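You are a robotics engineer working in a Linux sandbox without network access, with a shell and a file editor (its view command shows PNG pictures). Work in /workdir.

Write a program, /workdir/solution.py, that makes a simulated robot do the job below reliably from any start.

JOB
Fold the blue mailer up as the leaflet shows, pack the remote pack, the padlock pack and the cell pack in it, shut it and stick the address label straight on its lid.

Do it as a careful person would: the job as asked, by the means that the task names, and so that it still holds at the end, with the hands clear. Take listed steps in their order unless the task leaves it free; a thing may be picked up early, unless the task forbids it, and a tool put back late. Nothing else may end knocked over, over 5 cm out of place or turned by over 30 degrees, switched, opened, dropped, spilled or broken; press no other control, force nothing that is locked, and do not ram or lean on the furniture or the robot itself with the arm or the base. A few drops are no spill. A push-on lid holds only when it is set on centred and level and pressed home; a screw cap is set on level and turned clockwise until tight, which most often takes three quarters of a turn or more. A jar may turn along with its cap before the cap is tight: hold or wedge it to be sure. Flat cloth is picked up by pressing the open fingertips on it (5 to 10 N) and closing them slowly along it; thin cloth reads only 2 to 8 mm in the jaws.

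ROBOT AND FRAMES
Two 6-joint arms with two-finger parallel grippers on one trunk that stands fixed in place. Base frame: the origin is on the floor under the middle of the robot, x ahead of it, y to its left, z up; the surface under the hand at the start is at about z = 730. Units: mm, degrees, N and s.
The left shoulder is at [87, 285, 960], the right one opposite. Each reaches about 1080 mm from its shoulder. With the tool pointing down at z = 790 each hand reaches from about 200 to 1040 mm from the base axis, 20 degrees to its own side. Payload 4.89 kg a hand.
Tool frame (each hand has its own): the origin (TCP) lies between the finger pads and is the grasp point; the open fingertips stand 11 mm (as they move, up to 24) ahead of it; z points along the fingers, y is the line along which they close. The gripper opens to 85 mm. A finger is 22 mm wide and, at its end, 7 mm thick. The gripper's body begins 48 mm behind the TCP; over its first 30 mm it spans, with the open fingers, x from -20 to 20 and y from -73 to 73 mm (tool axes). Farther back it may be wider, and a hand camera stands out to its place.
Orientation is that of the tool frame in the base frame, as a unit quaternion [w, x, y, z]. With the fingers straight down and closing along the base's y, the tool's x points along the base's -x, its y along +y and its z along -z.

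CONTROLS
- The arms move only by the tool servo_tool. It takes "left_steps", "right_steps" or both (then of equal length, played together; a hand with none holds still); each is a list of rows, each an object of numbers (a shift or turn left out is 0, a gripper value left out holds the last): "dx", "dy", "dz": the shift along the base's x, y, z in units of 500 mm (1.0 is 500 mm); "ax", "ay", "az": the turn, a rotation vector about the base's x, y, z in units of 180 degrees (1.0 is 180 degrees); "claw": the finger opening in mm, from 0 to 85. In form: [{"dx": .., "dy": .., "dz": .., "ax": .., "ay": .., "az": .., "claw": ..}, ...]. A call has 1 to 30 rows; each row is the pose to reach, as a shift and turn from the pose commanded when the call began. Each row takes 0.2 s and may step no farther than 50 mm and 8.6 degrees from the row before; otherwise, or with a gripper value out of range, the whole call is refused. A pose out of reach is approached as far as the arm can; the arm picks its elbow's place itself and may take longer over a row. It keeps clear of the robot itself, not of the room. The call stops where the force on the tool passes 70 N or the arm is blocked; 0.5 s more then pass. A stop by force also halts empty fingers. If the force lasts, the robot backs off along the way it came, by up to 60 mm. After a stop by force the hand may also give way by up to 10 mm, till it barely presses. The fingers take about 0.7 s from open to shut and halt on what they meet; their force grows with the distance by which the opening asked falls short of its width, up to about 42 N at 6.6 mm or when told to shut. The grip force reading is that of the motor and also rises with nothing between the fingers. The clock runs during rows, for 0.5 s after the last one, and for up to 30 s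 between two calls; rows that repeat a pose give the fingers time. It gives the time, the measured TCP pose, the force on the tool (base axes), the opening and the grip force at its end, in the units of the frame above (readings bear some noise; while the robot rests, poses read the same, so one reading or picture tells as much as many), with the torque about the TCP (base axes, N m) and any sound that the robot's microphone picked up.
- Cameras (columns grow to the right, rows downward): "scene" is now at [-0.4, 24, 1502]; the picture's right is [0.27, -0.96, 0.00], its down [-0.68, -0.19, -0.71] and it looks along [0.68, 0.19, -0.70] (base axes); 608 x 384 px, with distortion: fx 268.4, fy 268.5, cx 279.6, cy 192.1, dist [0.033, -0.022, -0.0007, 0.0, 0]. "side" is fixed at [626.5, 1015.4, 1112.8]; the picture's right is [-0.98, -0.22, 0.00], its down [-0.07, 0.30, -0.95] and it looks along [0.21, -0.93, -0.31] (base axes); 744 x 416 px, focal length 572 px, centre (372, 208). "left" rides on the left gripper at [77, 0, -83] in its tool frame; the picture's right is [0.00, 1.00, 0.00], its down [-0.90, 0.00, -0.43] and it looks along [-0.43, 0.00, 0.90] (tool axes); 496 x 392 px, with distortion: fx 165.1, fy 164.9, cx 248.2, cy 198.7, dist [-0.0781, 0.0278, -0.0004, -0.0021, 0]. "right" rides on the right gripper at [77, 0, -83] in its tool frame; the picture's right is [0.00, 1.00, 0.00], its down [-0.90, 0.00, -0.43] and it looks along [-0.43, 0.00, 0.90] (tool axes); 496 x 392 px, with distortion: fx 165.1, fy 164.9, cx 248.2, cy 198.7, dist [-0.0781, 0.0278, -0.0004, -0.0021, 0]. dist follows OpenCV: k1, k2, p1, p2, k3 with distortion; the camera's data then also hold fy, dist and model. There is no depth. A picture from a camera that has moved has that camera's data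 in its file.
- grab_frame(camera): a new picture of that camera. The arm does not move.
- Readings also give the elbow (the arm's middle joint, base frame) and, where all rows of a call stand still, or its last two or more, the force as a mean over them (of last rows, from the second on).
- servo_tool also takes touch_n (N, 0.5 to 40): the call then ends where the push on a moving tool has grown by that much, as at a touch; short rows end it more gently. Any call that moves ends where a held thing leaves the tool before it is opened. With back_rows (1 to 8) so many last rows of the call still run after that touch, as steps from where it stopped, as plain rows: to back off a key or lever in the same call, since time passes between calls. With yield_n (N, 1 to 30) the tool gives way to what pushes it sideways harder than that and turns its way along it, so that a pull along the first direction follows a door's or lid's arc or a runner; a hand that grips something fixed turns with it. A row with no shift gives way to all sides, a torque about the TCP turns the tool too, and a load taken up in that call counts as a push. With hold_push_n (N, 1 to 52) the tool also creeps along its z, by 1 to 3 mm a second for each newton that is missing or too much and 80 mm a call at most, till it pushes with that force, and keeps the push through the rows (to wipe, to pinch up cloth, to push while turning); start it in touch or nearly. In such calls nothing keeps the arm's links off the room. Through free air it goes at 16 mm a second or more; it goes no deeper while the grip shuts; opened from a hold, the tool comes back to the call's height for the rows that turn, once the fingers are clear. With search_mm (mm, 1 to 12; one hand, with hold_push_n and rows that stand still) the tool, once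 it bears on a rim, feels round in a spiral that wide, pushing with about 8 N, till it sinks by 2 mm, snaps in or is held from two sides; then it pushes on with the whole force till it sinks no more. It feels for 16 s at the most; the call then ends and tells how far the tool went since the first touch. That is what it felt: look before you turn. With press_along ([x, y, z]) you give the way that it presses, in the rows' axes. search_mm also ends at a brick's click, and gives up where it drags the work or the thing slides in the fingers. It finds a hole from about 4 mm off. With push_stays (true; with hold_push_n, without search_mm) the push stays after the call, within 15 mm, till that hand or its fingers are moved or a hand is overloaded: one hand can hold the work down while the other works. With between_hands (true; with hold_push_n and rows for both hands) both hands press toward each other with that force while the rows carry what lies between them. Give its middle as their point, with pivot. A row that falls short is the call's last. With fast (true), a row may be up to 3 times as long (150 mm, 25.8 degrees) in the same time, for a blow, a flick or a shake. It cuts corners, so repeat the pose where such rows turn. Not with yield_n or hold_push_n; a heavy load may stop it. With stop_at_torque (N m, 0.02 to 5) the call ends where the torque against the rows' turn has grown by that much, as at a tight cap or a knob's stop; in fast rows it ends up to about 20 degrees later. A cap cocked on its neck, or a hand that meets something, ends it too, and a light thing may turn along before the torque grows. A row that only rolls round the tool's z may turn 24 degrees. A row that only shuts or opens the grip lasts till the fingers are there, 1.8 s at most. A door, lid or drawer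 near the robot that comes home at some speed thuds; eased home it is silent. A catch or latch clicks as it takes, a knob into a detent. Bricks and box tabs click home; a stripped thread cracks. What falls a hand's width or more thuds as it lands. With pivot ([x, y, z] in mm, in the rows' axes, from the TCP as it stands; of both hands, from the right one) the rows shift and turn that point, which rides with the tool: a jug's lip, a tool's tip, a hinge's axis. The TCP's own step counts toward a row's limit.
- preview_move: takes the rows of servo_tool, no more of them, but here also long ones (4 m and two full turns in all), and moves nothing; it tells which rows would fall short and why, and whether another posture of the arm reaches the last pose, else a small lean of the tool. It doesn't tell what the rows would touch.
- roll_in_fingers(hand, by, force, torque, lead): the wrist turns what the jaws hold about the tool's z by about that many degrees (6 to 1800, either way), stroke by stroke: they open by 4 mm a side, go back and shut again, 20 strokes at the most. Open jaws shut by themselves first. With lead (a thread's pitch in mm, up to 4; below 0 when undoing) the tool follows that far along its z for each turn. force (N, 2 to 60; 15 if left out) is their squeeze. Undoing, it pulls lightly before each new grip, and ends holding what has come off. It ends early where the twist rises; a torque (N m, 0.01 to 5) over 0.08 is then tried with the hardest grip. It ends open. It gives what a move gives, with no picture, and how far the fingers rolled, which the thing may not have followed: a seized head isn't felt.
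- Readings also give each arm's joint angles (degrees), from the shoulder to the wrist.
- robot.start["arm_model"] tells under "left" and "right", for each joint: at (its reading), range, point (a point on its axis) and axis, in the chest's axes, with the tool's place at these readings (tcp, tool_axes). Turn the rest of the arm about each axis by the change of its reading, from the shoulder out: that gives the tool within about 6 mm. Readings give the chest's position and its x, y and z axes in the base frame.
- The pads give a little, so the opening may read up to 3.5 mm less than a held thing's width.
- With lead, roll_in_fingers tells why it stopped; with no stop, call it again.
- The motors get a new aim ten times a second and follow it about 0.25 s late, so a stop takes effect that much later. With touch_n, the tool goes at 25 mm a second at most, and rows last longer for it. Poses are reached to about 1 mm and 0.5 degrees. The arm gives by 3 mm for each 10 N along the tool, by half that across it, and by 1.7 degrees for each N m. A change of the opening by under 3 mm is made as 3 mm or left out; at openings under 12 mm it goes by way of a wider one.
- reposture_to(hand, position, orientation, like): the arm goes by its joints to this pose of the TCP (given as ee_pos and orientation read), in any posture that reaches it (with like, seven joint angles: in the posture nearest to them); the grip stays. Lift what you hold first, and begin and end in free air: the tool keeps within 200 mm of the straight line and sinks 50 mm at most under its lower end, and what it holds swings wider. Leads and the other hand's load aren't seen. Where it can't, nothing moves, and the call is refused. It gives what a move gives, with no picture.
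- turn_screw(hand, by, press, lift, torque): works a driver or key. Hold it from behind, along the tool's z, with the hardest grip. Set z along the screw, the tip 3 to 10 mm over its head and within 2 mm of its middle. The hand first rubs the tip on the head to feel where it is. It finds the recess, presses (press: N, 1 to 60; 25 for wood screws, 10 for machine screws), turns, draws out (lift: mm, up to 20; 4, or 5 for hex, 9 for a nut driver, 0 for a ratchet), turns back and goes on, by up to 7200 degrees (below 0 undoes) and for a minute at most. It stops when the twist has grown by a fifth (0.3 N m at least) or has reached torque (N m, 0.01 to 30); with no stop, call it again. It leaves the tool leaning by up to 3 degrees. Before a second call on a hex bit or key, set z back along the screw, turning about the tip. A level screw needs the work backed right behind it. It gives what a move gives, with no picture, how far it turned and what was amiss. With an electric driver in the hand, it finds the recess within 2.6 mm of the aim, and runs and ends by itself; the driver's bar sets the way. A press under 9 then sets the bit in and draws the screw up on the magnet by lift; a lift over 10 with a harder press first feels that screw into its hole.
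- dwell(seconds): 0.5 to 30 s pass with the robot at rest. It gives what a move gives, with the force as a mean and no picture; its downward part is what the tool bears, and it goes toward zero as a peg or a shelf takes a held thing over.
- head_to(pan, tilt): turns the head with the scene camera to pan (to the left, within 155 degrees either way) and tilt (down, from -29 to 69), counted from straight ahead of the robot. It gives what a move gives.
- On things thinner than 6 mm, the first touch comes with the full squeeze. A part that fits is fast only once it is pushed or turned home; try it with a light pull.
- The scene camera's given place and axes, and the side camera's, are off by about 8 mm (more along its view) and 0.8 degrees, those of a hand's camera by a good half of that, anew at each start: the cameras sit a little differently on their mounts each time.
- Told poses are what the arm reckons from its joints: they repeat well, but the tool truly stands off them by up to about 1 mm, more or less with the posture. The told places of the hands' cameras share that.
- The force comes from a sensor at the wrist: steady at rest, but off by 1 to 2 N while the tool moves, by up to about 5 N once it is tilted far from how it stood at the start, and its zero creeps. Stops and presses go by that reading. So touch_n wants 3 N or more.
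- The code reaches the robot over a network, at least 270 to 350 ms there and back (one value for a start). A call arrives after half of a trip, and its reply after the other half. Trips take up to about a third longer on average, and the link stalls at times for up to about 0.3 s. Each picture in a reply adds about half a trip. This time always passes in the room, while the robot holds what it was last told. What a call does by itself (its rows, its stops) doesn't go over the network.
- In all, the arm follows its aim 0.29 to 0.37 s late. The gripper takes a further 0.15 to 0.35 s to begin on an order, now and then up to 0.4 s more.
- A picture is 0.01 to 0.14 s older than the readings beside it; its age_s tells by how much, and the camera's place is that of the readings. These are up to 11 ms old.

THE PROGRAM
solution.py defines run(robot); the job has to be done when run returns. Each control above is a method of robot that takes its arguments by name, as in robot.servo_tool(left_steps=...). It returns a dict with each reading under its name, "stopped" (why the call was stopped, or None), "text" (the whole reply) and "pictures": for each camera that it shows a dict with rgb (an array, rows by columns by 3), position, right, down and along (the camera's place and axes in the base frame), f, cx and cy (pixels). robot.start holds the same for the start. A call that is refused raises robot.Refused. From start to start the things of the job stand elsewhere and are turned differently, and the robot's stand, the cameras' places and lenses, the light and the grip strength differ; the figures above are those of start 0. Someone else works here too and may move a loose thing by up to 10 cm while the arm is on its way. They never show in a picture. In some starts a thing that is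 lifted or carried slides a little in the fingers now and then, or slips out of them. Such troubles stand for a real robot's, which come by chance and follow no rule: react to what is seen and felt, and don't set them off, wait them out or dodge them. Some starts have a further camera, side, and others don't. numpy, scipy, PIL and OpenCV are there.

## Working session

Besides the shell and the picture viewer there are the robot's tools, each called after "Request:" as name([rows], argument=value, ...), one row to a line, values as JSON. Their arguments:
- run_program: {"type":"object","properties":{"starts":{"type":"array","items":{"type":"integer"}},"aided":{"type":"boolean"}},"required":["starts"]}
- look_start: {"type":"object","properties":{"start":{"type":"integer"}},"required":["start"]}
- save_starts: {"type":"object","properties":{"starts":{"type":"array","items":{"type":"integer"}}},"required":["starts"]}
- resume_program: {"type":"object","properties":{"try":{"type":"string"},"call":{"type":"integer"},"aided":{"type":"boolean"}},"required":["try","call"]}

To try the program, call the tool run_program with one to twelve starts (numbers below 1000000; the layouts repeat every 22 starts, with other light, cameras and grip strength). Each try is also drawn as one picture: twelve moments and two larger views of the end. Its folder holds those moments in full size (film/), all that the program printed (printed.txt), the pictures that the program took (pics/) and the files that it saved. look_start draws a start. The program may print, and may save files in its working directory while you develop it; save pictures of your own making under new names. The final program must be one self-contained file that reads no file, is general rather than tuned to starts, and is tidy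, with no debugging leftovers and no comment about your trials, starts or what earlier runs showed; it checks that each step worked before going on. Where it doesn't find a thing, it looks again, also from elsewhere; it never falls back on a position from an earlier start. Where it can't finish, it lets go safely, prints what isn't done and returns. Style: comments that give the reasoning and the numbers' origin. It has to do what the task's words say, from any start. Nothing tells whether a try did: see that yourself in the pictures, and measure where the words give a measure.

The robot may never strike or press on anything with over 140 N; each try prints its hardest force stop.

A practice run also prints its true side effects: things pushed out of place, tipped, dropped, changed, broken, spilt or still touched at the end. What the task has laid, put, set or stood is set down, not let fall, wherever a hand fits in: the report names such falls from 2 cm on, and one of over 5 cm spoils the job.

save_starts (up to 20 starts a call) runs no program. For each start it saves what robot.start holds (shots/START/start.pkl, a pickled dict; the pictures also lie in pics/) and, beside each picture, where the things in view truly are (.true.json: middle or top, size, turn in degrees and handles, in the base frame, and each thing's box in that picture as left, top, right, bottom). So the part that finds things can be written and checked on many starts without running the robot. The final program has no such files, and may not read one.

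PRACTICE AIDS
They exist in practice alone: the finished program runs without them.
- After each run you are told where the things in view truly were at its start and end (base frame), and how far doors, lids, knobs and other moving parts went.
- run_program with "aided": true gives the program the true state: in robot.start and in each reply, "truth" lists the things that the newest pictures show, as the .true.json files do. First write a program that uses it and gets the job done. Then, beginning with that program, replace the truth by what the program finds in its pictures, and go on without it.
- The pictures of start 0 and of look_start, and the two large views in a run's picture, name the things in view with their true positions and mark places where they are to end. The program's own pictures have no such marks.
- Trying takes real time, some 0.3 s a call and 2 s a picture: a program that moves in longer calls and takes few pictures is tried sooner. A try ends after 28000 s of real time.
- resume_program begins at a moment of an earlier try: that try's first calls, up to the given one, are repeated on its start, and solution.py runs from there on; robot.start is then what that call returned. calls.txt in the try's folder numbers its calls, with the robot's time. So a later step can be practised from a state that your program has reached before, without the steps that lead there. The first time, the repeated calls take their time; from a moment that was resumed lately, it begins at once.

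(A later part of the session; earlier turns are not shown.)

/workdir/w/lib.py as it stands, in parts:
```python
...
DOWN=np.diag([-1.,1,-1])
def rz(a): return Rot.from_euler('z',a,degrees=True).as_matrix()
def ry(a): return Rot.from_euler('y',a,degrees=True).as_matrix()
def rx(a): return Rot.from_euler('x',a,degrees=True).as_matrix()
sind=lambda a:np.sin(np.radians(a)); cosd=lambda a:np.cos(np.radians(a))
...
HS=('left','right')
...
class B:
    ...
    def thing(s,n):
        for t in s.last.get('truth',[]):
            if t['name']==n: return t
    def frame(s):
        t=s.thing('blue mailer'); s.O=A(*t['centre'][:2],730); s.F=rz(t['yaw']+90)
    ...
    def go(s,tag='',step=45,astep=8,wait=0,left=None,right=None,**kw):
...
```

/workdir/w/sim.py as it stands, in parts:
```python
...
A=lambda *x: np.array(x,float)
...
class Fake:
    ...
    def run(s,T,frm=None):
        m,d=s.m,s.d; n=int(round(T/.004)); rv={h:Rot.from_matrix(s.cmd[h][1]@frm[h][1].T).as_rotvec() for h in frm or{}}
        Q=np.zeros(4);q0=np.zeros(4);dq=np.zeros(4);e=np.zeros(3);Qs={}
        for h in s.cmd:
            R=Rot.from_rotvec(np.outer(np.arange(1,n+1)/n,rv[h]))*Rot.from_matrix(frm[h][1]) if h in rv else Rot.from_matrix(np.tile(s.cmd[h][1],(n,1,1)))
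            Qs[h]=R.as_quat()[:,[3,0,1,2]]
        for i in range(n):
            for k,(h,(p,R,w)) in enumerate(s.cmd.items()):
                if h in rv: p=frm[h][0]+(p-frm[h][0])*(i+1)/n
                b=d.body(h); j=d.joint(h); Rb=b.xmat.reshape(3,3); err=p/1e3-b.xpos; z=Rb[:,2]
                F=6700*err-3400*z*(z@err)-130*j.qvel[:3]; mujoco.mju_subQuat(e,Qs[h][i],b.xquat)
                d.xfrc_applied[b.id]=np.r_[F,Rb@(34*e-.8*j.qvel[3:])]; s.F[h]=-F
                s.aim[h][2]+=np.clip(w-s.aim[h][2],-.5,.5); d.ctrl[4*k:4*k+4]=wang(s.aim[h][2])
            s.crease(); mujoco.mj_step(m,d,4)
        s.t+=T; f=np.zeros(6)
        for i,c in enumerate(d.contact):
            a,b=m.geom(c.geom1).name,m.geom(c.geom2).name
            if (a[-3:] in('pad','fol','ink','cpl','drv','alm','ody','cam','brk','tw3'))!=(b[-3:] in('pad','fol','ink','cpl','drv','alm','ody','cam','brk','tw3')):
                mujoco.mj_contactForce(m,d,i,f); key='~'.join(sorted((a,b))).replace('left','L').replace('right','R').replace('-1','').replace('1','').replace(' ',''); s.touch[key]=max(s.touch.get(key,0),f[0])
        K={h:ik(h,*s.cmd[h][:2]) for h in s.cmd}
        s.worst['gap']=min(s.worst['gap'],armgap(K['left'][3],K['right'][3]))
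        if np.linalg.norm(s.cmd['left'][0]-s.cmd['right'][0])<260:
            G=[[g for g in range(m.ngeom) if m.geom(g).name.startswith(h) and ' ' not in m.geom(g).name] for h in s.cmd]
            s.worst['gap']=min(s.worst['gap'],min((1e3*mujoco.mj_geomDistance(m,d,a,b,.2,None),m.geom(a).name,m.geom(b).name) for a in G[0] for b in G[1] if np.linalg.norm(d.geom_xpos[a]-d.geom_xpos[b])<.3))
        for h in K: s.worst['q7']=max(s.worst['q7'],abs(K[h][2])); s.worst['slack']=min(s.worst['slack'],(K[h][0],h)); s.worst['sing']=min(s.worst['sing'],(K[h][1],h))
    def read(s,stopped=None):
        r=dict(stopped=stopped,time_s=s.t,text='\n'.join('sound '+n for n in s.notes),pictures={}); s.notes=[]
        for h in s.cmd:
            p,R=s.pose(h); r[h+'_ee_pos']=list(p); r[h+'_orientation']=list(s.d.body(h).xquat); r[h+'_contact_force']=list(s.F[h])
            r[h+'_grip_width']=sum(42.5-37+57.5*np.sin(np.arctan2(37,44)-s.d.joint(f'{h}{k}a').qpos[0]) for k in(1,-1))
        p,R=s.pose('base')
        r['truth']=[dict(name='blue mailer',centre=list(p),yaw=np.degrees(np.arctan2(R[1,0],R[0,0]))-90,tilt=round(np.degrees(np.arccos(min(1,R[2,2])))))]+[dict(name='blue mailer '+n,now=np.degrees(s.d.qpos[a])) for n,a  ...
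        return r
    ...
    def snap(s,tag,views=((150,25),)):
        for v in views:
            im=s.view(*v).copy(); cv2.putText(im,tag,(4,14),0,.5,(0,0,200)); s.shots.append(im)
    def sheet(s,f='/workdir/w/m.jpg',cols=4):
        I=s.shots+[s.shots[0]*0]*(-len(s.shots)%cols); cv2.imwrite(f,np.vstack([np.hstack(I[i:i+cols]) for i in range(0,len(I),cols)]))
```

```bash
cd /workdir/w; python3 - <<'E'
s=open('sim.py').read()
# grippers: sample-based gap instead of mj_geomDistance
old=s[s.index("        if np.linalg.norm(s.cmd['left'][0]-s.cmd['right'][0])<260:"):s.index("        for h in K: s.worst['q7']")]
new='''        if np.linalg.norm(s.cmd['left'][0]-s.cmd['right'][0])<300:
            if not hasattr(s,'G'):
                s.G=[[g for g in range(m.ngeom) if m.geom(g).name.startswith(h) and ' ' not in m.geom(g).name] for h in s.cmd]; s.GP={}
                for g in s.G[0]+s.G[1]:
                    z=m.geom_size[g]; t=m.geom_type[g]
                    if t==6: P=np.array(np.meshgrid(*[np.linspace(-x,x,max(2,int(x/.008)+1)) for x in z])).reshape(3,-1).T
                    else: P=np.array([(z[0]*np.cos(a),z[0]*np.sin(a),h) for a in np.arange(16)*np.pi/8 for h in np.linspace(-z[1],z[1],6)])
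                    s.GP[g]=P
            from scipy.spatial import cKDTree
            W=[[(s.GP[g]@d.geom_xmat[g].reshape(3,3).T+d.geom_xpos[g],g) for g in G] for G in s.G]
            P=[np.vstack([w[0] for w in x]) for x in W]; I=[np.concatenate([[w[1]]*len(w[0]) for w in x]) for x in W]
            D,j=cKDTree(P[1]).query(P[0]); i=D.argmin()
            s.worst['gap']=min(s.worst['gap'],(1e3*D[i]-4,m.geom(I[0][i]).name,m.geom(I[1][j[i]]).name))
'''
s=s.replace(old,new); open('sim.py','w').write(s)
E
cat > ch.py <<'E'
from lib import *
def ori(z,x):
    z=A(*z);z/=np.linalg.norm(z);x=A(*x);x-=z*(z@x);x/=np.linalg.norm(x);return np.c_[x,np.cross(z,x),z]
MI=np.diag([1.,-1,1]); dirv=lambda a:A(cosd(a),sind(a))
class C(B):
    def S(b,s,p,R,w=None,at=(0,0,0)):
        return b.T(p,R,w,at) if s>0 else b.T(MI@A(*p),MI@R@MI,w,MI@A(*at))
    def mv(b,s,tag,way,other=None,**kw):
        a,o=HS if s>0 else HS[::-1]
        return b.go(tag,**{a:way,o:other},**kw)
    def hold(b,s,u,v,w=40,tilt=35,deep=7):
        "the hand of side -s presses, for work on side s"
        R=rx(tilt)@rz(90)@DOWN; P=lambda z:b.S(s,(u,v,z),R,w,(11,0,0))
        b.mv(-s,'',[P(90),P(9)]); b.mv(-s,'hold',P(3-deep),step=4,wait=1)
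    def front(b):
        T=b.T; v=45; at=(0,7,0)
        def Q(a,r=48):
            t=np.interp(a,[0,60,100,130],[55,45,30,20])
            return T((-51.4-r*cosd(a)-1.5*sind(a),v,1.5+r*sind(a)-1.5*cosd(a)),rx(-np.interp(a,[0,90],[0,15]))@ry(-t)@rz(-90)@DOWN,0,at)
        R=ry(-55)@rz(-90)@DOWN
        b.go(left=[T((-140,v,60),R,0,at),T((-135,v,-20),R,0,at)]); b.go('under',left=Q(-20))
        b.go('front',left=[Q(x) for x in range(-20,131,10)],step=10,wait=2); b.snap('front')
        b.go('off',left=[Q(x) for x in range(130,50,-10)]+[T((-100,v+30,90),ry(-40)@rz(-90)@DOWN,0,at)])
    def ear(b,s,k,e=30):
        "k=-1 front, +1 back"
        R=ori((0,-cosd(e),-sind(e)),(0,0,1)); W=56; hh=38   # tool y = -u
        def P(r,n,w=W,back=0,z=0):   # inner finger's pad corner r outward of the ear's crease, n inside the wall
            return b.S(s,(k*(51.4+8-n),89.8+r,hh+z),R,w,(11,k*(w/2+back),0))
        b.mv(s,'',[P(70,-25,back=7,z=50),P(70,-25,back=7),P(34,-20,back=7)]); b.snap('ear0')
        b.mv(s,'ear90',[P(35*cosd(a)+1.5*sind(a),35*sind(a)+10*np.sin(np.radians(min(180,a*2))),back=7*(a<85)) for a in range(0,91,15)],step=8); b.snap('ear90')
        b.mv(s,'ear130',[P(-8,34),P(-18,28),P(-24,22)],step=8); b.snap('ear130')
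        b.mv(s,'ear160',[P(-26,w/2-4,w) for w in(44,30,18,10)],step=8,wait=3); b.snap('ear160')
        b.mv(s,'',[P(-26,w/2-4,w) for w in(30,56)],wait=2)
        b.mv(s,'earoff',[P(-5,30),P(60,30),P(60,30,z=60)])
    def SP(b,s,v,z,t,w=0,y=0,u=0):
        "tool leaning t outward, closing along v; the point y (tool y, outward +) of the fingertips' ends at (u,v,z)"
        return b.S(s,(u,v,z),rx(-t)@DOWN,w,(0,y,0))
    def raise_side(b,s,u=25,top=85):
        P=lambda v,z,t,u=u:b.SP(s,v,z,t,0,-7,u)
        b.mv(s,'',[P(235,80,0),P(229,6,0)]); b.mv(s,'down',P(228,-.5,0),step=3)
        b.mv(s,'edge',P(222.5,-.5,0),step=2,wait=1)
        def E(a,r): return 93.4+r*cosd(a)+1.5*sind(a),1.0+r*sind(a)-1.5*cosd(a)
        b.mv(s,'lift',[P(*E(a,129-a*.05),t) for a,t in((3,0),(6,5))],step=4,astep=4,wait=1)
        b.mv(s,'lift',[P(*E(a,129-a*.05),t) for a,t in((10,15),(15,28))],step=4,astep=4,wait=1)
        b.mv(s,'lift',[P(*E(a,129-a*.05),t) for a,t in((20,40),)],step=4,astep=4,wait=1); b.snap('lift')
        b.mv(s,'under',[P(*E(a,r),t) for a,r,t in((22,122,45),(24,114,45))],step=4,wait=1)
        b.mv(s,'up',[P(*E(a,112),45,u=u) for a in range(30,top+1,5)],step=12,wait=1); b.snap('up')
        b.mv(s,'back',[P(*E(a,112),45,u=u) for a in range(top,39,-10)]+[P(*E(35,150),45)],step=25)
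    def chain(b,s,o,t,i,r,w):
        p=A(93.4,1.5)+63*dirv(o)+6.6*dirv(o+t)+r*dirv(o+t+i)
        return b.SP(s,*p,90-o-t-i,w)
    def precrease(b,s,o=45,tot=120):
        K=lambda *a:b.chain(s,*a)
        b.mv(s,'',[K(o,0,0,90,50),K(o,0,0,34,50)]); b.mv(s,'pinch',K(o,0,0,34,0),wait=4); b.snap('pinch')
        for f in (.25,.5,.75,1):
            b.mv(s,f'bend{f}',[K(o+(10-o)*x,tot/2*x,tot/2*x,34,0) for x in np.linspace(f-.25,f,4)[1:]],step=10,astep=6,wait=1)
        b.snap('bent',cam='side')
        b.mv(s,'ease',[K(10+30*x,tot/2-25*x,tot/2-25*x,34,0) for x in(.33,.67,1)],step=10,astep=6,wait=1)
        b.mv(s,'open',K(40,tot/2-25,tot/2-25,34,40),wait=3)
        b.mv(s,'free',K(40,tot/2-25,tot/2-25,85,40),wait=1); b.snap('free',cam='side')
    def roll(b,s):
        def I(o,x,r=45):
            return A(93.4,1.5)+63*dirv(o)+6.6*dirv(o+x/2)+r*dirv(o+x)+1.5*dirv(o+x-90)
        def O(o,r): return A(93.4,1.5)+r*dirv(o)+1.5*dirv(o-90)
        def two(o,x,r1,r=45):
            p=I(o,x,r); d=p-O(o,r1); return b.SP(s,*p,np.degrees(np.arctan2(d[1],-d[0])),np.linalg.norm(d),-np.linalg.norm(d)/2)
        b.mv(s,'',[b.SP(s,200,130,40,70),b.SP(s,190,75,55,70)]); b.snap('r0')
        b.mv(s,'r1',[two(o,70,50,35) for o in (60,70,80,90)],step=8,astep=5,wait=1); b.snap('r1',cam='side')
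        b.mv(s,'x90',[two(90,x,46) for x in(70,80,90)],step=5,astep=4,wait=1); b.snap('x90')
        b.mv(s,'x135',[two(90,x,z) for x,z in((100,44),(110,41),(120,37),(135,33))],step=5,astep=4,wait=1); b.snap('x135',cam='side')
        for w in (30,20,14,9,0):
            b.mv(s,f'w{w}',b.SP(s,95-max(w,9.6)/2,32,0,w),wait=3)
        b.snap('shut',cam='side')
        b.mv(s,'open',b.SP(s,90.1,32,0,30),wait=3)
        b.mv(s,'away',b.SP(s,90.1,110,0,30))
E
cat > t1.py <<'E'
from ch import *; from sim import *
r=Fake(773,171); b=C(r); b.frame(); T=b.T
b.hold(1,0,-30,70,deep=10)
b.raise_side(1); b.precrease(1); b.roll(1)
r.sheet()
E
time python3 t1.py
```

```text
#2 hold L(-233,229,259)F(0,0,0)w85 R(0,-22,9)F(0,12,42)w71 M(0,0,2)y0  base~Rpad:11
#4 down L(25,235,0)F(0,0,2)w-0 R(0,-23,9)F(0,5,40)w72 M(0,-1,2)y0  base~Rpad:11 Lpad~table:1
#5 edge L(25,230,0)F(0,3,2)w-0 R(0,-23,9)F(0,4,39)w72 M(0,-1,2)y0  base~Rpad:11 Lpad~table:2 Linnerwall~Lpad:2
#6 lift L(25,229,12)F(0,3,0)w-0 R(0,-24,9)F(0,2,38)w72 M(0,-1,2)y0 LI=2 LO=3 LT=3 base~Rpad:10 Linnerwall~Lpad:4
#7 lift L(25,224,30)F(0,2,0)w-0 R(0,-24,9)F(0,1,38)w72 M(0,-1,2)y0 LI=6 LO=9 LT=6 base~Rpad:12 Linnerwall~Lpad:4
#8 lift L(25,220,39)F(0,1,0)w-0 R(0,-24,9)F(0,0,38)w72 M(0,-1,2)y0 LI=6 LO=13 LT=7 base~Rpad:10 Linnerwall~Lpad:2
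#9 under L(25,203,41)F(0,1,0)w-0 R(0,-24,9)F(0,0,38)w72 M(0,-1,2)y-0 LI=6 LO=19 LT=7 base~Rpad:10 Linnerwall~Lpad:1
#10 up L(25,110,108)F(0,1,0)w-0 R(0,-24,9)F(0,0,38)w72 M(0,-1,2)y-0 LI=4 LO=80 LT=5 base~Rpad:9 Linnerwall~Lpad:1
#11 back L(25,222,81)F(0,0,0)w-0 R(0,-24,9)F(0,0,38)w72 M(0,-1,2)y-0 LO=38 base~Rpad:12 Linnerwall~Lpad:0
#13 pinch L(0,167,75)F(0,1,0)w3 R(0,-24,9)F(0,0,38)w72 M(0,-1,2)y-0 LO=44 base~Rpad:9 Linnerwall~Lpad:3
#14 bend0.25 L(0,162,75)F(0,0,2)w3 R(0,-24,9)F(0,0,38)w72 M(0,-1,2)y-0 LI=18 LO=36 LT=12 base~Rpad:9 Linnerwall~Lpad:7
#15 bend0.5 L(0,154,71)F(0,0,2)w3 R(0,-24,9)F(0,0,38)w72 M(0,-1,2)y-0 LI=48 LO=28 LT=11 base~Rpad:9 Linnerwall~Lpad:6
#16 bend0.75 L(0,145,60)F(0,1,2)w3 R(0,-24,9)F(0,0,38)w72 M(0,-1,2)y-0 LI=77 LO=21 LT=11 base~Rpad:9 Linnerwall~Lpad:5
#17 bend1 L(0,137,45)F(0,4,3)w3 R(0,-24,9)F(0,0,37)w72 M(0,-1,2)y-0 LI=106 LO=14 LT=11 base~Rpad:9 Linnerwall~Lpad:6
#18 ease L(0,132,80)F(0,0,1)w3 R(0,-24,9)F(0,0,37)w72 M(0,-1,2)y-0 LI=65 LO=42 LT=4 base~Rpad:9 Linnerwall~Lpad:7
#19 open L(0,132,80)F(0,0,0)w40 R(0,-24,9)F(0,0,38)w72 M(0,-1,2)y-0 LI=55 LO=39 LT=2 base~Rpad:11
#20 free L(0,114,128)F(0,0,0)w40 R(0,-24,9)F(0,0,38)w72 M(0,-1,2)y-0 LI=55 LO=39 LT=2 base~Rpad:9
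#22 r1 L(0,77,68)F(0,2,2)w50 R(0,-24,9)F(0,0,38)w72 M(0,-1,2)y-0 LI=71 LO=88 LT=5 base~Rpad:10 Linnerwall~Lpad:1 Louterwall~Lpad:1
#23 x90 L(0,70,60)F(0,1,1)w56 R(0,-24,9)F(0,-1,38)w72 M(0,-1,2)y-0 LI=85 LO=88 LT=8 base~Rpad:9 Louterwall~Lpad:1 Linnerwall~Lpad:1
#24 x135 L(0,75,36)F(0,0,1)w41 R(0,-24,9)F(0,0,37)w72 M(0,-1,2)y-0 LI=123 LO=87 LT=12 base~Rpad:12 Linnerwall~Lpad:1 Louterwall~Lpad:1
#25 w30 L(0,80,33)F(0,0,2)w30 R(0,-24,9)F(0,0,38)w72 M(0,-1,2)y-0 LI=136 LO=88 LT=12 base~Rpad:9 Louterwall~Lpad:2 Linnerwall~Lpad:1
#26 w20 L(0,85,33)F(0,0,2)w21 R(0,-24,9)F(0,0,38)w72 M(0,-1,2)y-0 LI=147 LO=88 LT=12 base~Rpad:9 Louterwall~Lpad:2 Linnerwall~Lpad:1 Lwalltop~Lpad:0
#27 w14 L(0,88,33)F(0,0,2)w15 R(0,-24,9)F(0,0,38)w72 M(0,-1,2)y-0 LI=155 LO=88 LT=11 base~Rpad:9 Louterwall~Lpad:2 Linnerwall~Lpad:1
#28 w9 L(0,90,33)F(0,0,2)w10 R(0,-24,9)F(0,0,38)w72 M(0,-1,2)y-0 LI=162 LO=88 LT=12 base~Rpad:9 Louterwall~Lpad:2 Linnerwall~Lpad:1
#29 w0 L(0,91,32)F(-1,6,2)w10 R(0,-25,9)F(0,-5,36)w72 |sound click M(-5,1,2)y-4 LI=90 LO=90 LT=90 base~Rpad:9 Louterwall~Lpad:37 Linnerwall~Lpad:37
#30 open L(0,90,32)F(0,0,0)w30 R(0,-25,9)F(0,-4,36)w72 M(-5,1,2)y-4 LI=90 LO=90 LT=90 base~Rpad:9
#31 away L(0,90,110)F(0,0,0)w30 R(0,-25,9)F(0,-3,37)w72 M(-5,1,2)y-4 LI=90 LO=90 LT=90 base~Rpad:9
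real	0m17.427s
user	0m16.621s
sys	0m0.179s
```

```bash
cd /workdir; cat > solution.py <<'E'
import sys; sys.path.insert(0,'/workdir/w')
from ch import *
def run(robot):
    b=C(robot); b.frame(); T=b.T
    b.hold(1,0,-30,70,deep=11)
    b.raise_side(1); b.precrease(1); b.roll(1)
E
```

```text
(no output)
```

Request:
run_program(starts=[2], aided=true)

```text
start 2: the program ran to its end; ended at 74 s after 36 calls; force stops 0; side effects: order box is still touched; picture: runs/011_start2/film.png
truly, at the start (base frame, mm): blue mailer middle [773.0, 171.0, 731.0], turned -91.0 degrees; remote pack middle [723.0, -89.0, 739.0], turned -84.0 degrees; blue mailer inside top [777.0, 171.0, 733.0], turned -91.0 degrees; padlock pack middle [910.0, -1.0, 738.0], turned 45.0 degrees; cell pack middle [658.0, 10.0, 738.0], turned -90.0 degrees; address label middle [926.0, 446.0, 806.0], turned -72.0 degrees; blue mailer left front ear middle [694.0, 285.0, 731.0], turned to -0.0 degrees (shut 90.0, open 0.0); green lead middle [727.0, -170.0, 734.0]; blue mailer left inner wall middle [777.0, 365.0, 731.0], turned to -0.0 degrees (shut 90.0, open 0.0); blue mailer left wall top middle [776.0, 331.0, 731.0], turned to -0.0 degrees (shut 90.0, open 0.0); blue mailer left outer wall middle [776.0, 296.0, 731.0], turned to -0.0 degrees (shut 90.0, open 0.0); blue mailer right front ear middle [689.0, 60.0, 731.0], turned to -0.0 degrees (shut 90.0, open 0.0); blue mailer front wall middle [690.0, 173.0, 731.0], turned to 0.0 degrees (shut 90.0, open 0.0); black lead middle [726.0, -275.0, 734.0]; blue mailer right inner wall middle [769.0, -23.0, 731.0], turned to -0.0 degrees (shut 90.0, open 0.0); blue mailer right wall top middle [770.0, 11.0, 731.0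], turned to -0.0 degrees (shut 90.0, open 0.0)
truly, at the end (base frame, mm): blue mailer middle [773.0, 171.0, 731.0], turned -91.0 degrees; remote pack middle [723.0, -89.0, 739.0], turned -84.0 degrees; blue mailer inside top [777.0, 171.0, 733.0], turned -91.0 degrees; padlock pack middle [910.0, -1.0, 738.0], turned 45.0 degrees; cell pack middle [658.0, 10.0, 738.0], turned -90.0 degrees; address label middle [926.0, 446.0, 806.0], turned -72.0 degrees; blue mailer front wall middle [691.0, 172.0, 731.0], turned to 0.0 degrees (shut 90.0, open 0.0); blue mailer back wall middle [856.0, 169.0, 731.0], turned to -0.0 degrees (shut 90.0, open 0.0); blue mailer right outer wall middle [771.0, 46.0, 731.0], turned to 0.0 degrees (shut 90.0, open 0.0); blue mailer right front ear middle [690.0, 60.0, 731.0], turned to 0.0 degrees (shut 90.0, open 0.0); blue mailer right back ear middle [853.0, 57.0, 732.0], turned to 0.0 degrees (shut 90.0, open 0.0); blue mailer right wall top middle [770.0, 11.0, 731.0], turned to -0.0 degrees (shut 90.0, open 0.0); blue mailer left outer wall middle [776.0, 296.0, 731.0], turned to 0.0 degrees (shut 90.0, open 0.0); blue mailer left wall top middle [777.0, 331.0, 732.0], turned to 0.9 degrees (shut 90.0, open 0.0); blue mailer left front ear middle [694.0, 285.0, 732.0], turned to 0.0 degrees (shut 90.0, open 0.0); blue mailer left back ear middle [857.0, 282.0, 732.0], turned to 0.0 degrees (shut 90.0, open 0.0)
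truly, parts that move: blue mailer left front ear turns from 90 (shut) to 0 (open) degrees: -0 at the start, -0 to -0 on the way, 0 at the end; blue mailer left inner wall turns from 90 (shut) to 0 (open) degrees: -0 at the start, -0 to 2.5 on the way, 1 at the end; blue mailer left wall top turns from 90 (shut) to 0 (open) degrees: -0 at the start, -0 to 2.7 on the way, 0.9 at the end; blue mailer left outer wall turns from 90 (shut) to 0 (open) degrees: -0 at the start, -0 to 3.4 on the way, 0 at the end; blue mailer right front ear turns from 90 (shut) to 0 (open) degrees: -0 at the start, -0 to -0 on the way, 0 at the end; blue mailer front wall turns from 90 (shut) to 0 (open) degrees: 0 at the start, 0 to 0 on the way, 0 at the end; blue mailer right inner wall turns from 90 (shut) to 0 (open) degrees: -0 at the start, -0 to -0 on the way, -0 at the end; blue mailer right wall top turns from 90 (shut) to 0 (open) degrees: -0 at the start, -0 to -0 on the way, -0 at the end
```

```bash
cd /workdir; w/lg
```

```text
/workdir/runs/011_start2
#2 hold L(-228,216,225)F(0,0,0)w85 R(1,-20,9)F(-1,2,16)w72 M(0,0,1)y-1 
#4 down L(24,235,0)F(0,0,0)w0 R(1,-20,9)F(-2,1,17)w71 M(0,0,1)y-1 
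#5 edge L(25,230,0)F(1,2,0)w0 R(1,-20,9)F(-2,1,17)w71 M(0,0,1)y-1 
#6 lift L(24,229,13)F(1,2,0)w0 R(1,-20,9)F(-2,1,17)w71 M(0,0,1)y-1 LI=2 LO=3 LT=3
#7 lift L(24,224,29)F(0,-1,0)w0 R(1,-20,9)F(-2,1,17)w71 M(0,0,1)y-1 
#8 lift L(25,219,39)F(0,-2,0)w0 R(1,-20,9)F(-1,1,17)w71 M(0,0,1)y-1 
#9 under L(24,203,40)F(0,-1,0)w0 R(1,-20,9)F(-2,1,17)w71 M(0,0,1)y-1 
#10 up L(25,109,107)F(0,-2,0)w0 R(1,-20,9)F(-1,1,17)w71 M(0,0,1)y-1 
#11 back L(24,223,81)F(0,-2,-1)w0 R(1,-20,9)F(-2,0,18)w71 M(0,0,1)y-1 
#13 pinch L(-1,166,74)F(0,-2,0)w0 R(1,-20,9)F(-3,-1,17)w71 M(0,0,1)y-1 
#14 bend0.25 L(0,162,75)F(0,-1,0)w0 R(1,-20,9)F(-2,-1,17)w71 M(0,0,1)y-1 
#15 bend0.5 L(0,154,70)F(0,0,0)w0 R(1,-20,9)F(-2,0,17)w71 M(0,0,1)y-1 
#16 bend0.75 L(-1,145,59)F(0,1,0)w0 R(1,-20,9)F(-2,-1,17)w71 M(0,0,1)y-1 
#17 bend1 L(-1,136,44)F(0,1,0)w0 R(1,-20,9)F(-2,-1,17)w71 M(0,0,1)y-1 
#19 ease L(-1,132,80)F(0,0,0)w0 R(1,-20,9)F(-2,-2,17)w71 M(0,0,1)y-1 
#20 open L(0,132,79)F(0,0,0)w40 R(1,-20,9)F(-2,-1,17)w71 M(0,0,1)y-1 
#21 free L(0,114,128)F(-1,0,0)w40 R(1,-20,9)F(-2,-1,17)w71 M(0,0,1)y-1 
#24 r1 L(0,76,67)F(0,-2,0)w50 R(1,-20,9)F(-2,0,17)w71 M(0,0,1)y-1 
#26 x90 L(-1,69,58)F(0,-1,0)w56 R(1,-20,9)F(-2,-1,17)w71 M(0,0,1)y-1 
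#27 x135 L(0,74,35)F(0,0,0)w41 R(1,-20,9)F(-2,-1,17)w71 M(0,0,1)y-1 
#29 w30 L(0,80,32)F(0,0,0)w30 R(1,-20,9)F(-2,-1,17)w71 M(0,0,1)y-1 
#30 w20 L(0,85,31)F(0,0,0)w20 R(1,-20,9)F(-2,-1,17)w71 M(0,0,1)y-1 
#31 w14 L(0,88,32)F(-1,0,0)w14 R(1,-20,9)F(-2,-1,17)w71 M(0,0,1)y-1 
#32 w9 L(0,91,31)F(0,0,0)w10 R(1,-20,9)F(-2,-1,17)w71 M(0,0,1)y-1 
#33 w0 L(0,91,31)F(0,0,0)w0 R(1,-20,9)F(-2,-1,17)w71 M(0,0,1)y-1 
#35 open L(0,90,31)F(0,0,0)w30 R(1,-20,9)F(-2,-1,17)w71 M(0,0,1)y-1 
#36 away L(0,90,110)F(0,0,0)w30 R(1,-20,9)F(-2,-1,16)w71 M(0,0,1)y-1 
```

```bash
cd /workdir; python3 - <<'E'
s=open('w/ch.py').read()
old=s[s.index("        b.mv(s,'edge',P(222.5"):s.index("        b.mv(s,'up',")]
new='''        b.mv(s,'edge',P(220.5,-.5,0),step=2,wait=1)
        def E(a,r): return 93.4+r*cosd(a)+1.5*sind(a),1.0+r*sind(a)-1.5*cosd(a)
        b.mv(s,'lift',[P(*E(a,127),t) for a,t in((2,0),(4,8))],step=4,astep=4,wait=1)
        b.mv(s,'lift',[P(*E(a,127),t) for a,t in((5,20),)],step=4,astep=4,wait=1)
        b.mv(s,'lift',[P(*E(a,127),t) for a,t in((6,35),(7,45))],step=4,astep=4,wait=1); b.snap('lift')
        b.need('outer wall',s,2)
        b.mv(s,'under',[P(*E(a,r),t) for a,r,t in((9,122,50),(12,114,50))],step=4,wait=1)
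        b.need('outer wall',s,4)
'''
s=s.replace(old,new).replace("for a in range(30,top+1,5)]","for a in range(15,top+1,5)]")
s=s.replace("    def hold(b","""    def need(b,name,s,lo,hi=999):
        t=b.thing('blue mailer '+({1:'left ',-1:'right ',0:''}[s])+name)
        if t and not lo<=t['now']<=hi: b.log('FAIL '+name); raise Stop()
    def hold(b""").replace("class C(B)","class Stop(Exception): pass\nclass C(B)")
open('w/ch.py','w').write(s)
E
cat > solution.py <<'E'
import sys; sys.path.insert(0,'/workdir/w')
from ch import *
def run(robot):
    b=C(robot); b.frame(); T=b.T
    try: b.raise_side(1); b.precrease(1); b.roll(1)
    except Stop: pass
E
```

```text
(no output)
```

Request:
resume_program(try="011_start2", call=2, aided=true)

```text
start 2: the program ran to its end; ended at 21 s after 7 calls; force stops 0; side effects: order box is still touched; order box left inner is still touched; picture: runs/012_start2/film.png
truly, at the start (base frame, mm): blue mailer middle [773.0, 171.0, 731.0], turned -91.0 degrees; remote pack middle [723.0, -89.0, 739.0], turned -84.0 degrees; blue mailer inside top [777.0, 171.0, 733.0], turned -91.0 degrees; padlock pack middle [910.0, -1.0, 738.0], turned 45.0 degrees; cell pack middle [658.0, 10.0, 738.0], turned -90.0 degrees; address label middle [926.0, 446.0, 806.0], turned -72.0 degrees; blue mailer left front ear middle [694.0, 285.0, 731.0], turned to -0.0 degrees (shut 90.0, open 0.0); green lead middle [727.0, -170.0, 734.0]; blue mailer left inner wall middle [777.0, 365.0, 731.0], turned to -0.0 degrees (shut 90.0, open 0.0); blue mailer left wall top middle [776.0, 331.0, 731.0], turned to -0.0 degrees (shut 90.0, open 0.0); blue mailer left outer wall middle [776.0, 296.0, 731.0], turned to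 -0.0 degrees (shut 90.0, open 0.0); blue mailer right front ear middle [689.0, 60.0, 731.0], turned to -0.0 degrees (shut 90.0, open 0.0); blue mailer front wall middle [690.0, 173.0, 731.0], turned to 0.0 degrees (shut 90.0, open 0.0); black lead middle [726.0, -275.0, 734.0]; blue mailer right inner wall middle [769.0, -23.0, 731.0], turned to -0.0 degrees (shut 90.0, open 0.0); blue mailer right wall top middle [770.0, 11.0, 731.0], turned to -0.0 degrees (shut 90.0, open 0.0)
truly, at the end (base frame, mm): blue mailer middle [774.0, 165.0, 731.0], turned -91.0 degrees; remote pack middle [723.0, -89.0, 739.0], turned -84.0 degrees; blue mailer inside top [778.0, 165.0, 733.0], turned -91.0 degrees; padlock pack middle [910.0, -1.0, 738.0], turned 45.0 degrees; cell pack middle [658.0, 10.0, 738.0], turned -90.0 degrees; address label middle [926.0, 446.0, 806.0], turned -72.0 degrees; blue mailer left inner wall middle [778.0, 356.0, 744.0], turned to 11.5 degrees (shut 90.0, open 0.0); blue mailer front wall middle [691.0, 167.0, 732.0], turned to 0.0 degrees (shut 90.0, open 0.0); blue mailer back wall middle [857.0, 163.0, 732.0], turned to 0.0 degrees (shut 90.0, open 0.0); blue mailer left wall top middle [777.0, 325.0, 732.0], turned to 10.2 degrees (shut 90.0, open 0.0); blue mailer right outer wall middle [771.0, 40.0, 732.0], turned to 0.0 degrees (shut 90.0, open 0.0); blue mailer right back ear middle [852.0, 50.0, 732.0], turned to 0.0 degrees (shut 90.0, open 0.0); blue mailer right front ear middle [689.0, 54.0, 732.0], turned to 0.0 degrees (shut 90.0, open 0.0); blue mailer left outer wall middle [777.0, 290.0, 731.0], turned to -0.0 degrees (shut 90.0, open 0.0); blue mailer right wall top middle [770.0, 5.0, 732.0], turned to 0.0 degrees (shut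 90.0, open 0.0); blue mailer left back ear middle [858.0, 275.0, 732.0], turned to 0.0 degrees (shut 90.0, open 0.0)
truly, parts that move: blue mailer left front ear turns from 90 (shut) to 0 (open) degrees: -0 at the start, -0 to -0 on the way, 0 at the end; blue mailer left inner wall turns from 90 (shut) to 0 (open) degrees: -0 at the start, -0 to 11.5 on the way, 11.5 at the end; blue mailer left wall top turns from 90 (shut) to 0 (open) degrees: -0 at the start, -0 to 10.2 on the way, 10.2 at the end; blue mailer left outer wall turns from 90 (shut) to 0 (open) degrees: -0 at the start, -0 to 2.2 on the way, -0 at the end; blue mailer right front ear turns from 90 (shut) to 0 (open) degrees: -0 at the start, -0 to -0 on the way, 0 at the end; blue mailer front wall turns from 90 (shut) to 0 (open) degrees: 0 at the start, 0 to 0 on the way, 0 at the end; blue mailer right inner wall turns from 90 (shut) to 0 (open) degrees: -0 at the start, -0 to -0 on the way, -0 at the end; blue mailer right wall top turns from 90 (shut) to 0 (open) degrees: -0 at the start, -0 to -0 on the way, 0 at the end
```

```bash
cd /workdir; w/lg
```

```text
/workdir/runs/012_start2
#2 down L(25,236,0)F(0,0,0)w0 R(0,-20,9)F(-2,1,17)w71 M(0,0,1)y-1 
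#3 edge L(25,230,0)F(-1,5,1)w0 R(0,-20,9)F(-2,1,17)w71 M(0,0,1)y-1 
#4 lift L(25,228,7)F(0,4,0)w0 R(1,-21,9)F(-2,0,17)w71 M(0,0,1)y-1 LI=3 LT=3
#5 lift L(25,228,9)F(0,3,0)w0 R(1,-21,9)F(-1,-2,17)w71 M(0,-1,1)y-1 LI=4 LT=4
#6 lift L(24,225,11)F(0,1,0)w0 R(1,-21,9)F(-1,-1,16)w71 M(0,-1,1)y-1 LI=4 LO=2 LT=4
#7 under L(26,215,20)F(1,10,3)w0 R(1,-24,8)F(-2,-7,16)w72 M(1,-6,1)y-1 LI=12 LT=10
#7 FAIL outer wall L(26,215,20)F(1,10,3)w0 R(1,-24,8)F(-2,-7,16)w72 M(1,-6,1)y-1 LI=12 LT=10
```

```bash
cd /workdir; python3 - <<'E'
s=open('w/ch.py').read()
old=s[s.index("        b.mv(s,'edge',P(220.5"):s.index("        b.mv(s,'up',")]
new='''        b.mv(s,'edge',P(220.5,-.5,0),step=2,wait=1)
        def E(a,r): return 93.4+r*cosd(a)+1.5*sind(a),1.0+r*sind(a)-1.5*cosd(a)
        for a0 in (0,10,20): b.mv(s,'lift',[P(*E(a,127),0) for a in np.linspace(a0,a0+10,4)[1:]],step=9,wait=1)
        b.mv(s,'drop',[P(*E(29,135),0),P(*E(20,150),20),P(240,12,45)],step=20,wait=1)
        b.need('outer wall',s,3)
        b.mv(s,'under',[P(*E(5,112),50)],step=10,wait=1)
'''
s=s.replace(old,new)
open('w/ch.py','w').write(s)
E
```

```text
(no output)
```

Request:
resume_program(try="011_start2", call=2, aided=true)

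```text
start 2: the program ran to its end; ended at 21 s after 7 calls; force stops 0; side effects: order box is still touched; picture: runs/013_start2/film.png
truly, at the start (base frame, mm): blue mailer middle [773.0, 171.0, 731.0], turned -91.0 degrees; remote pack middle [723.0, -89.0, 739.0], turned -84.0 degrees; blue mailer inside top [777.0, 171.0, 733.0], turned -91.0 degrees; padlock pack middle [910.0, -1.0, 738.0], turned 45.0 degrees; cell pack middle [658.0, 10.0, 738.0], turned -90.0 degrees; address label middle [926.0, 446.0, 806.0], turned -72.0 degrees; blue mailer left front ear middle [694.0, 285.0, 731.0], turned to -0.0 degrees (shut 90.0, open 0.0); green lead middle [727.0, -170.0, 734.0]; blue mailer left inner wall middle [777.0, 365.0, 731.0], turned to -0.0 degrees (shut 90.0, open 0.0); blue mailer left wall top middle [776.0, 331.0, 731.0], turned to -0.0 degrees (shut 90.0, open 0.0); blue mailer left outer wall middle [776.0, 296.0, 731.0], turned to -0.0 degrees (shut 90.0, open 0.0); blue mailer right front ear middle [689.0, 60.0, 731.0], turned to -0.0 degrees (shut 90.0, open 0.0); blue mailer front wall middle [690.0, 173.0, 731.0], turned to 0.0 degrees (shut 90.0, open 0.0); black lead middle [726.0, -275.0, 734.0]; blue mailer right inner wall middle [769.0, -23.0, 731.0], turned to -0.0 degrees (shut 90.0, open 0.0); blue mailer right wall top middle [770.0, 11.0, 731.0], turned to -0.0 degrees (shut 90.0, open 0.0)
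truly, at the end (base frame, mm): blue mailer middle [773.0, 171.0, 731.0], turned -91.0 degrees; remote pack middle [723.0, -89.0, 739.0], turned -84.0 degrees; blue mailer inside top [777.0, 171.0, 733.0], turned -91.0 degrees; padlock pack middle [910.0, -1.0, 738.0], turned 45.0 degrees; cell pack middle [658.0, 10.0, 738.0], turned -90.0 degrees; address label middle [926.0, 446.0, 806.0], turned -72.0 degrees; blue mailer left inner wall middle [777.0, 364.0, 732.0], turned to -0.3 degrees (shut 90.0, open 0.0); blue mailer front wall middle [691.0, 172.0, 732.0], turned to 0.0 degrees (shut 90.0, open 0.0); blue mailer back wall middle [856.0, 169.0, 731.0], turned to -0.0 degrees (shut 90.0, open 0.0); blue mailer right outer wall middle [771.0, 46.0, 732.0], turned to 0.0 degrees (shut 90.0, open 0.0); blue mailer left wall top middle [777.0, 330.0, 732.0], turned to -0.7 degrees (shut 90.0, open 0.0); blue mailer right back ear middle [852.0, 56.0, 732.0], turned to 0.0 degrees (shut 90.0, open 0.0); blue mailer right front ear middle [689.0, 60.0, 732.0], turned to 0.0 degrees (shut 90.0, open 0.0); blue mailer right wall top middle [770.0, 11.0, 732.0], turned to -0.0 degrees (shut 90.0, open 0.0); blue mailer left outer wall middle [776.0, 296.0, 732.0], turned to 0.6 degrees (shut 90.0, open 0.0); blue mailer left back ear middle [857.0, 281.0, 732.0], turned to 0.0 degrees (shut 90.0, open 0.0)
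truly, parts that move: blue mailer left front ear turns from 90 (shut) to 0 (open) degrees: -0 at the start, -0 to -0 on the way, 0 at the end; blue mailer left inner wall turns from 90 (shut) to 0 (open) degrees: -0 at the start, -0.3 to 8.2 on the way, -0.3 at the end; blue mailer left wall top turns from 90 (shut) to 0 (open) degrees: -0 at the start, -0.7 to 8.9 on the way, -0.7 at the end; blue mailer left outer wall turns from 90 (shut) to 0 (open) degrees: -0 at the start, -0 to 11 on the way, 0.6 at the end; blue mailer right front ear turns from 90 (shut) to 0 (open) degrees: -0 at the start, -0 to -0 on the way, 0 at the end; blue mailer front wall turns from 90 (shut) to 0 (open) degrees: 0 at the start, 0 to 0 on the way, 0 at the end; blue mailer right inner wall turns from 90 (shut) to 0 (open) degrees: -0 at the start, -0 to -0 on the way, -0 at the end; blue mailer right wall top turns from 90 (shut) to 0 (open) degrees: -0 at the start, -0 to -0 on the way, -0 at the end
```

```bash
cd /workdir; w/lg
```

```text
/workdir/runs/013_start2
#2 down L(25,236,0)F(0,0,0)w0 R(0,-20,9)F(-2,1,17)w71 M(0,0,1)y-1 
#3 edge L(25,230,0)F(-1,5,1)w0 R(0,-20,9)F(-2,1,17)w71 M(0,0,1)y-1 
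#4 lift L(25,227,22)F(0,3,0)w0 R(1,-21,9)F(-2,0,17)w71 M(0,0,1)y-1 LI=5 LO=4 LT=5
#5 lift L(25,221,43)F(0,2,0)w0 R(1,-21,9)F(-2,0,17)w71 M(0,0,1)y-1 LI=8 LO=11 LT=9
#6 lift L(25,211,63)F(0,0,0)w0 R(1,-21,9)F(-2,0,17)w71 M(0,0,1)y-1 
#7 drop L(24,245,7)F(0,-2,0)w0 R(1,-21,9)F(-2,-1,16)w71 M(0,0,1)y-1 
#7 FAIL outer wall L(24,245,7)F(0,-2,0)w0 R(1,-21,9)F(-2,-1,16)w71 M(0,0,1)y-1 
```

```bash
cd /workdir/w; cat >> ch.py <<'E'
    def FW(b,s,a,r=38,w=0,v=-35,lift=0,pitch=0,lean=25):
        "hand of side -s pinching the front wall, folded to a; fingertips r from the crease"
        return b.S(s,(-51.4-r*cosd(a),v,1.5+lift+r*sind(a)),ry(a-90-pitch)@rx(lean)@rz(90)@DOWN,w)
    def pinch_front(b,s):
        b.mv(-s,'',[b.FW(s,50,130,50),b.FW(s,20,110,50),b.FW(s,0,90,50),b.FW(s,0,42,50)]); b.mv(-s,'pinchf',b.FW(s,0,42,0),wait=3); b.snap('pinchf')
    def under_side(b,s,u=10,top=85):
        P=lambda v,z,t,u=u:b.SP(s,v,z,t,0,-7,u)
        def E(a,r): return 93.4+r*cosd(a)+1.5*sind(a),1.0+r*sind(a)-1.5*cosd(a)
        b.mv(s,'lifted',[P(250,90,50),P(245,13,55)],other=b.FW(s,0,42,lift=45),step=30); b.snap('lifted',cam='side')
        b.mv(s,'under',P(210,13,55))
        b.mv(s,'lower',[P(*E(12,116),55),P(*E(15,112),55)],other=[b.FW(s,0,42,lift=10),b.FW(s,0,42,lift=0)],step=15,wait=1); b.snap('lower')
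        b.need('outer wall',s,3)
        b.mv(s,'up',[P(*E(a,112),50,u=u) for a in range(20,top+1,5)],step=12,wait=1); b.snap('up')
        b.mv(s,'back',[P(*E(a,112),50,u=u) for a in range(top,39,-10)]+[P(*E(35,150),45)],step=25)
E
cat > t1.py <<'E'
from ch import *; from sim import *
r=Fake(); b=C(r); b.frame(); T=b.T
b.pinch_front(1); b.under_side(1); b.precrease(1)
b.mv(-1,'front',[b.FW(1,a,42) for a in range(0,91,6)]); b.snap('f')
b.roll(1)
r.sheet()
E
time python3 t1.py
```

```text
#2 pinchf L(-150,200,259)F(0,0,0)w85 R(-93,-35,1)F(0,0,0)w3 M(0,0,2)y0  frontwall~Rpad:3
#3 lifted L(10,249,7)F(0,0,0)w0 R(-93,-35,46)F(0,0,-1)w3 M(0,0,43)y-0 t4 f=-4 frontwall~Rpad:7
#4 under L(10,214,7)F(0,0,0)w0 R(-93,-35,46)F(0,0,-1)w3 M(0,0,43)y-0 t4 f=-4 frontwall~Rpad:6
#5 lower L(10,206,23)F(0,0,-1)w-0 R(-93,-35,2)F(0,0,1)w3 M(0,-1,2)y-0 LI=5 LO=11 LT=6 frontwall~Rpad:7 Linnerwall~Lpad:1
#6 up L(10,109,107)F(0,1,0)w-0 R(-93,-35,2)F(0,-1,0)w3 M(1,-2,2)y-1 LI=4 LO=80 LT=5 frontwall~Rpad:6 Linnerwall~Lpad:1
#7 back L(10,222,81)F(0,0,0)w-0 R(-93,-35,1)F(0,0,0)w3 M(1,-2,2)y-1 LO=38 frontwall~Rpad:5 Linnerwall~Lpad:1
#9 pinch L(0,167,75)F(0,1,0)w3 R(-93,-35,2)F(0,-1,1)w3 M(1,-2,2)y-1 LO=44 frontwall~Rpad:6 Linnerwall~Lpad:6
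#10 bend0.25 L(0,162,75)F(-1,0,2)w3 R(-93,-35,2)F(1,0,1)w3 M(1,-1,2)y-1 LI=18 LO=36 LT=12 frontwall~Rpad:6 Linnerwall~Lpad:10
#11 bend0.5 L(0,154,71)F(-1,0,2)w3 R(-93,-35,2)F(1,0,1)w3 M(1,-1,2)y-1 LI=48 LO=29 LT=11 frontwall~Rpad:5 Linnerwall~Lpad:9
#12 bend0.75 L(0,145,60)F(-1,1,2)w3 R(-93,-35,2)F(1,0,1)w3 M(1,-1,2)y-1 LI=76 LO=21 LT=11 frontwall~Rpad:3 Linnerwall~Lpad:7
#13 bend1 L(0,136,45)F(0,2,3)w3 R(-93,-35,2)F(0,-2,1)w3 M(1,-2,2)y-1 LI=105 LO=14 LT=11 frontwall~Rpad:5 Linnerwall~Lpad:10
#14 ease L(0,132,80)F(-1,0,0)w3 R(-93,-35,2)F(1,0,0)w3 M(1,-1,2)y-1 LI=64 LO=42 LT=4 frontwall~Rpad:5 Linnerwall~Lpad:6
#15 open L(0,132,80)F(0,0,0)w40 R(-93,-35,1)F(0,0,0)w3 M(1,-2,2)y-1 LI=55 LO=38 LT=2 frontwall~Rpad:3
#16 free L(0,114,128)F(0,0,0)w40 R(-93,-35,1)F(0,0,0)w3 M(1,-2,2)y-1 LI=55 LO=38 LT=2 frontwall~Rpad:3
#17 front L(0,114,128)F(0,0,0)w40 R(-51,-35,44)F(1,0,2)w3 M(1,0,2)y0 LI=55 LO=29 LT=2 LfE=-25 f=89 frontwall~Rpad:12
#19 r1 L(0,83,74)F(-1,20,23)w51 R(-52,-37,45)F(-3,-11,4)w3 M(0,-32,9)y-1 t5 LI=81 LO=54 LT=12 LbE=4 LfE=-34 LlidW=2 f=90 frontwall~Rpad:13 Linnerwall~Lpad:32
#20 x90 L(0,72,62)F(0,9,8)w57 R(-51,-37,45)F(-1,-8,4)w3 M(0,-38,11)y-1 t6 LI=68 LO=43 LT=51 LbE=5 LfE=-31 LlidW=2 f=90 frontwall~Rpad:9 Linnerwall~Lpad:22
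#21 x135 L(0,75,36)F(0,2,2)w41 R(-51,-35,44)F(1,-2,0)w3 M(1,-37,10)y-0 t5 LI=95 LO=23 LT=51 LbE=5 LfE=-24 LlidW=2 f=89 frontwall~Rpad:8 Linnerwall~Lpad:9
#22 w30 L(0,80,33)F(0,1,2)w30 R(-51,-35,43)F(0,-1,0)w3 M(1,-36,10)y-0 t5 LI=96 LO=14 LT=49 LbE=4 LfE=-19 LlidW=2 f=89 frontwall~Rpad:8 Linnerwall~Lpad:2
#23 w20 L(0,85,33)F(0,1,2)w20 R(-51,-35,43)F(0,-1,0)w3 M(0,-36,10)y-0 t5 LI=94 LO=7 LT=46 LbE=5 LfE=-14 LlidW=2 f=89 frontwall~Rpad:8 Linnerwall~Lpad:3
#24 w14 L(0,88,34)F(0,0,7)w17 R(-51,-35,44)F(1,-1,0)w3 M(1,-36,10)y-0 t5 LI=98 LO=5 LT=38 LbE=5 LfE=-14 LlidW=2 f=90 frontwall~Rpad:8 Linnerwall~Lpad:12
#25 w9 L(0,90,36)F(0,0,13)w15 R(-51,-35,43)F(1,0,0)w3 M(1,-36,10)y-0 t5 LI=104 LO=5 LT=29 LbE=5 LfE=-14 LlidW=2 f=90 frontwall~Rpad:8 Linnerwall~Lpad:23
#26 w0 L(0,91,37)F(0,1,19)w12 R(-51,-35,44)F(0,-1,1)w3 M(0,-37,10)y-0 t5 LI=114 LO=5 LT=17 LbE=5 LfE=-14 LlidW=2 f=90 frontwall~Rpad:7 Linnerwall~Lpad:38
#27 open L(0,90,33)F(0,1,2)w30 R(-51,-35,43)F(0,0,0)w3 M(0,-36,10)y-0 t5 LI=90 LO=9 LT=40 LbE=4 LfE=-15 LlidW=2 f=89 frontwall~Rpad:7 Linnerwall~Lpad:2
#28 away L(0,90,110)F(0,0,0)w30 R(-51,-35,44)F(0,0,1)w3 M(0,-34,7)y-0 t4 LI=61 LO=32 LT=25 LfE=-26 b=3 f=86 frontwall~Rpad:7
real	0m23.165s
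user	0m21.319s
sys	0m0.219s
```

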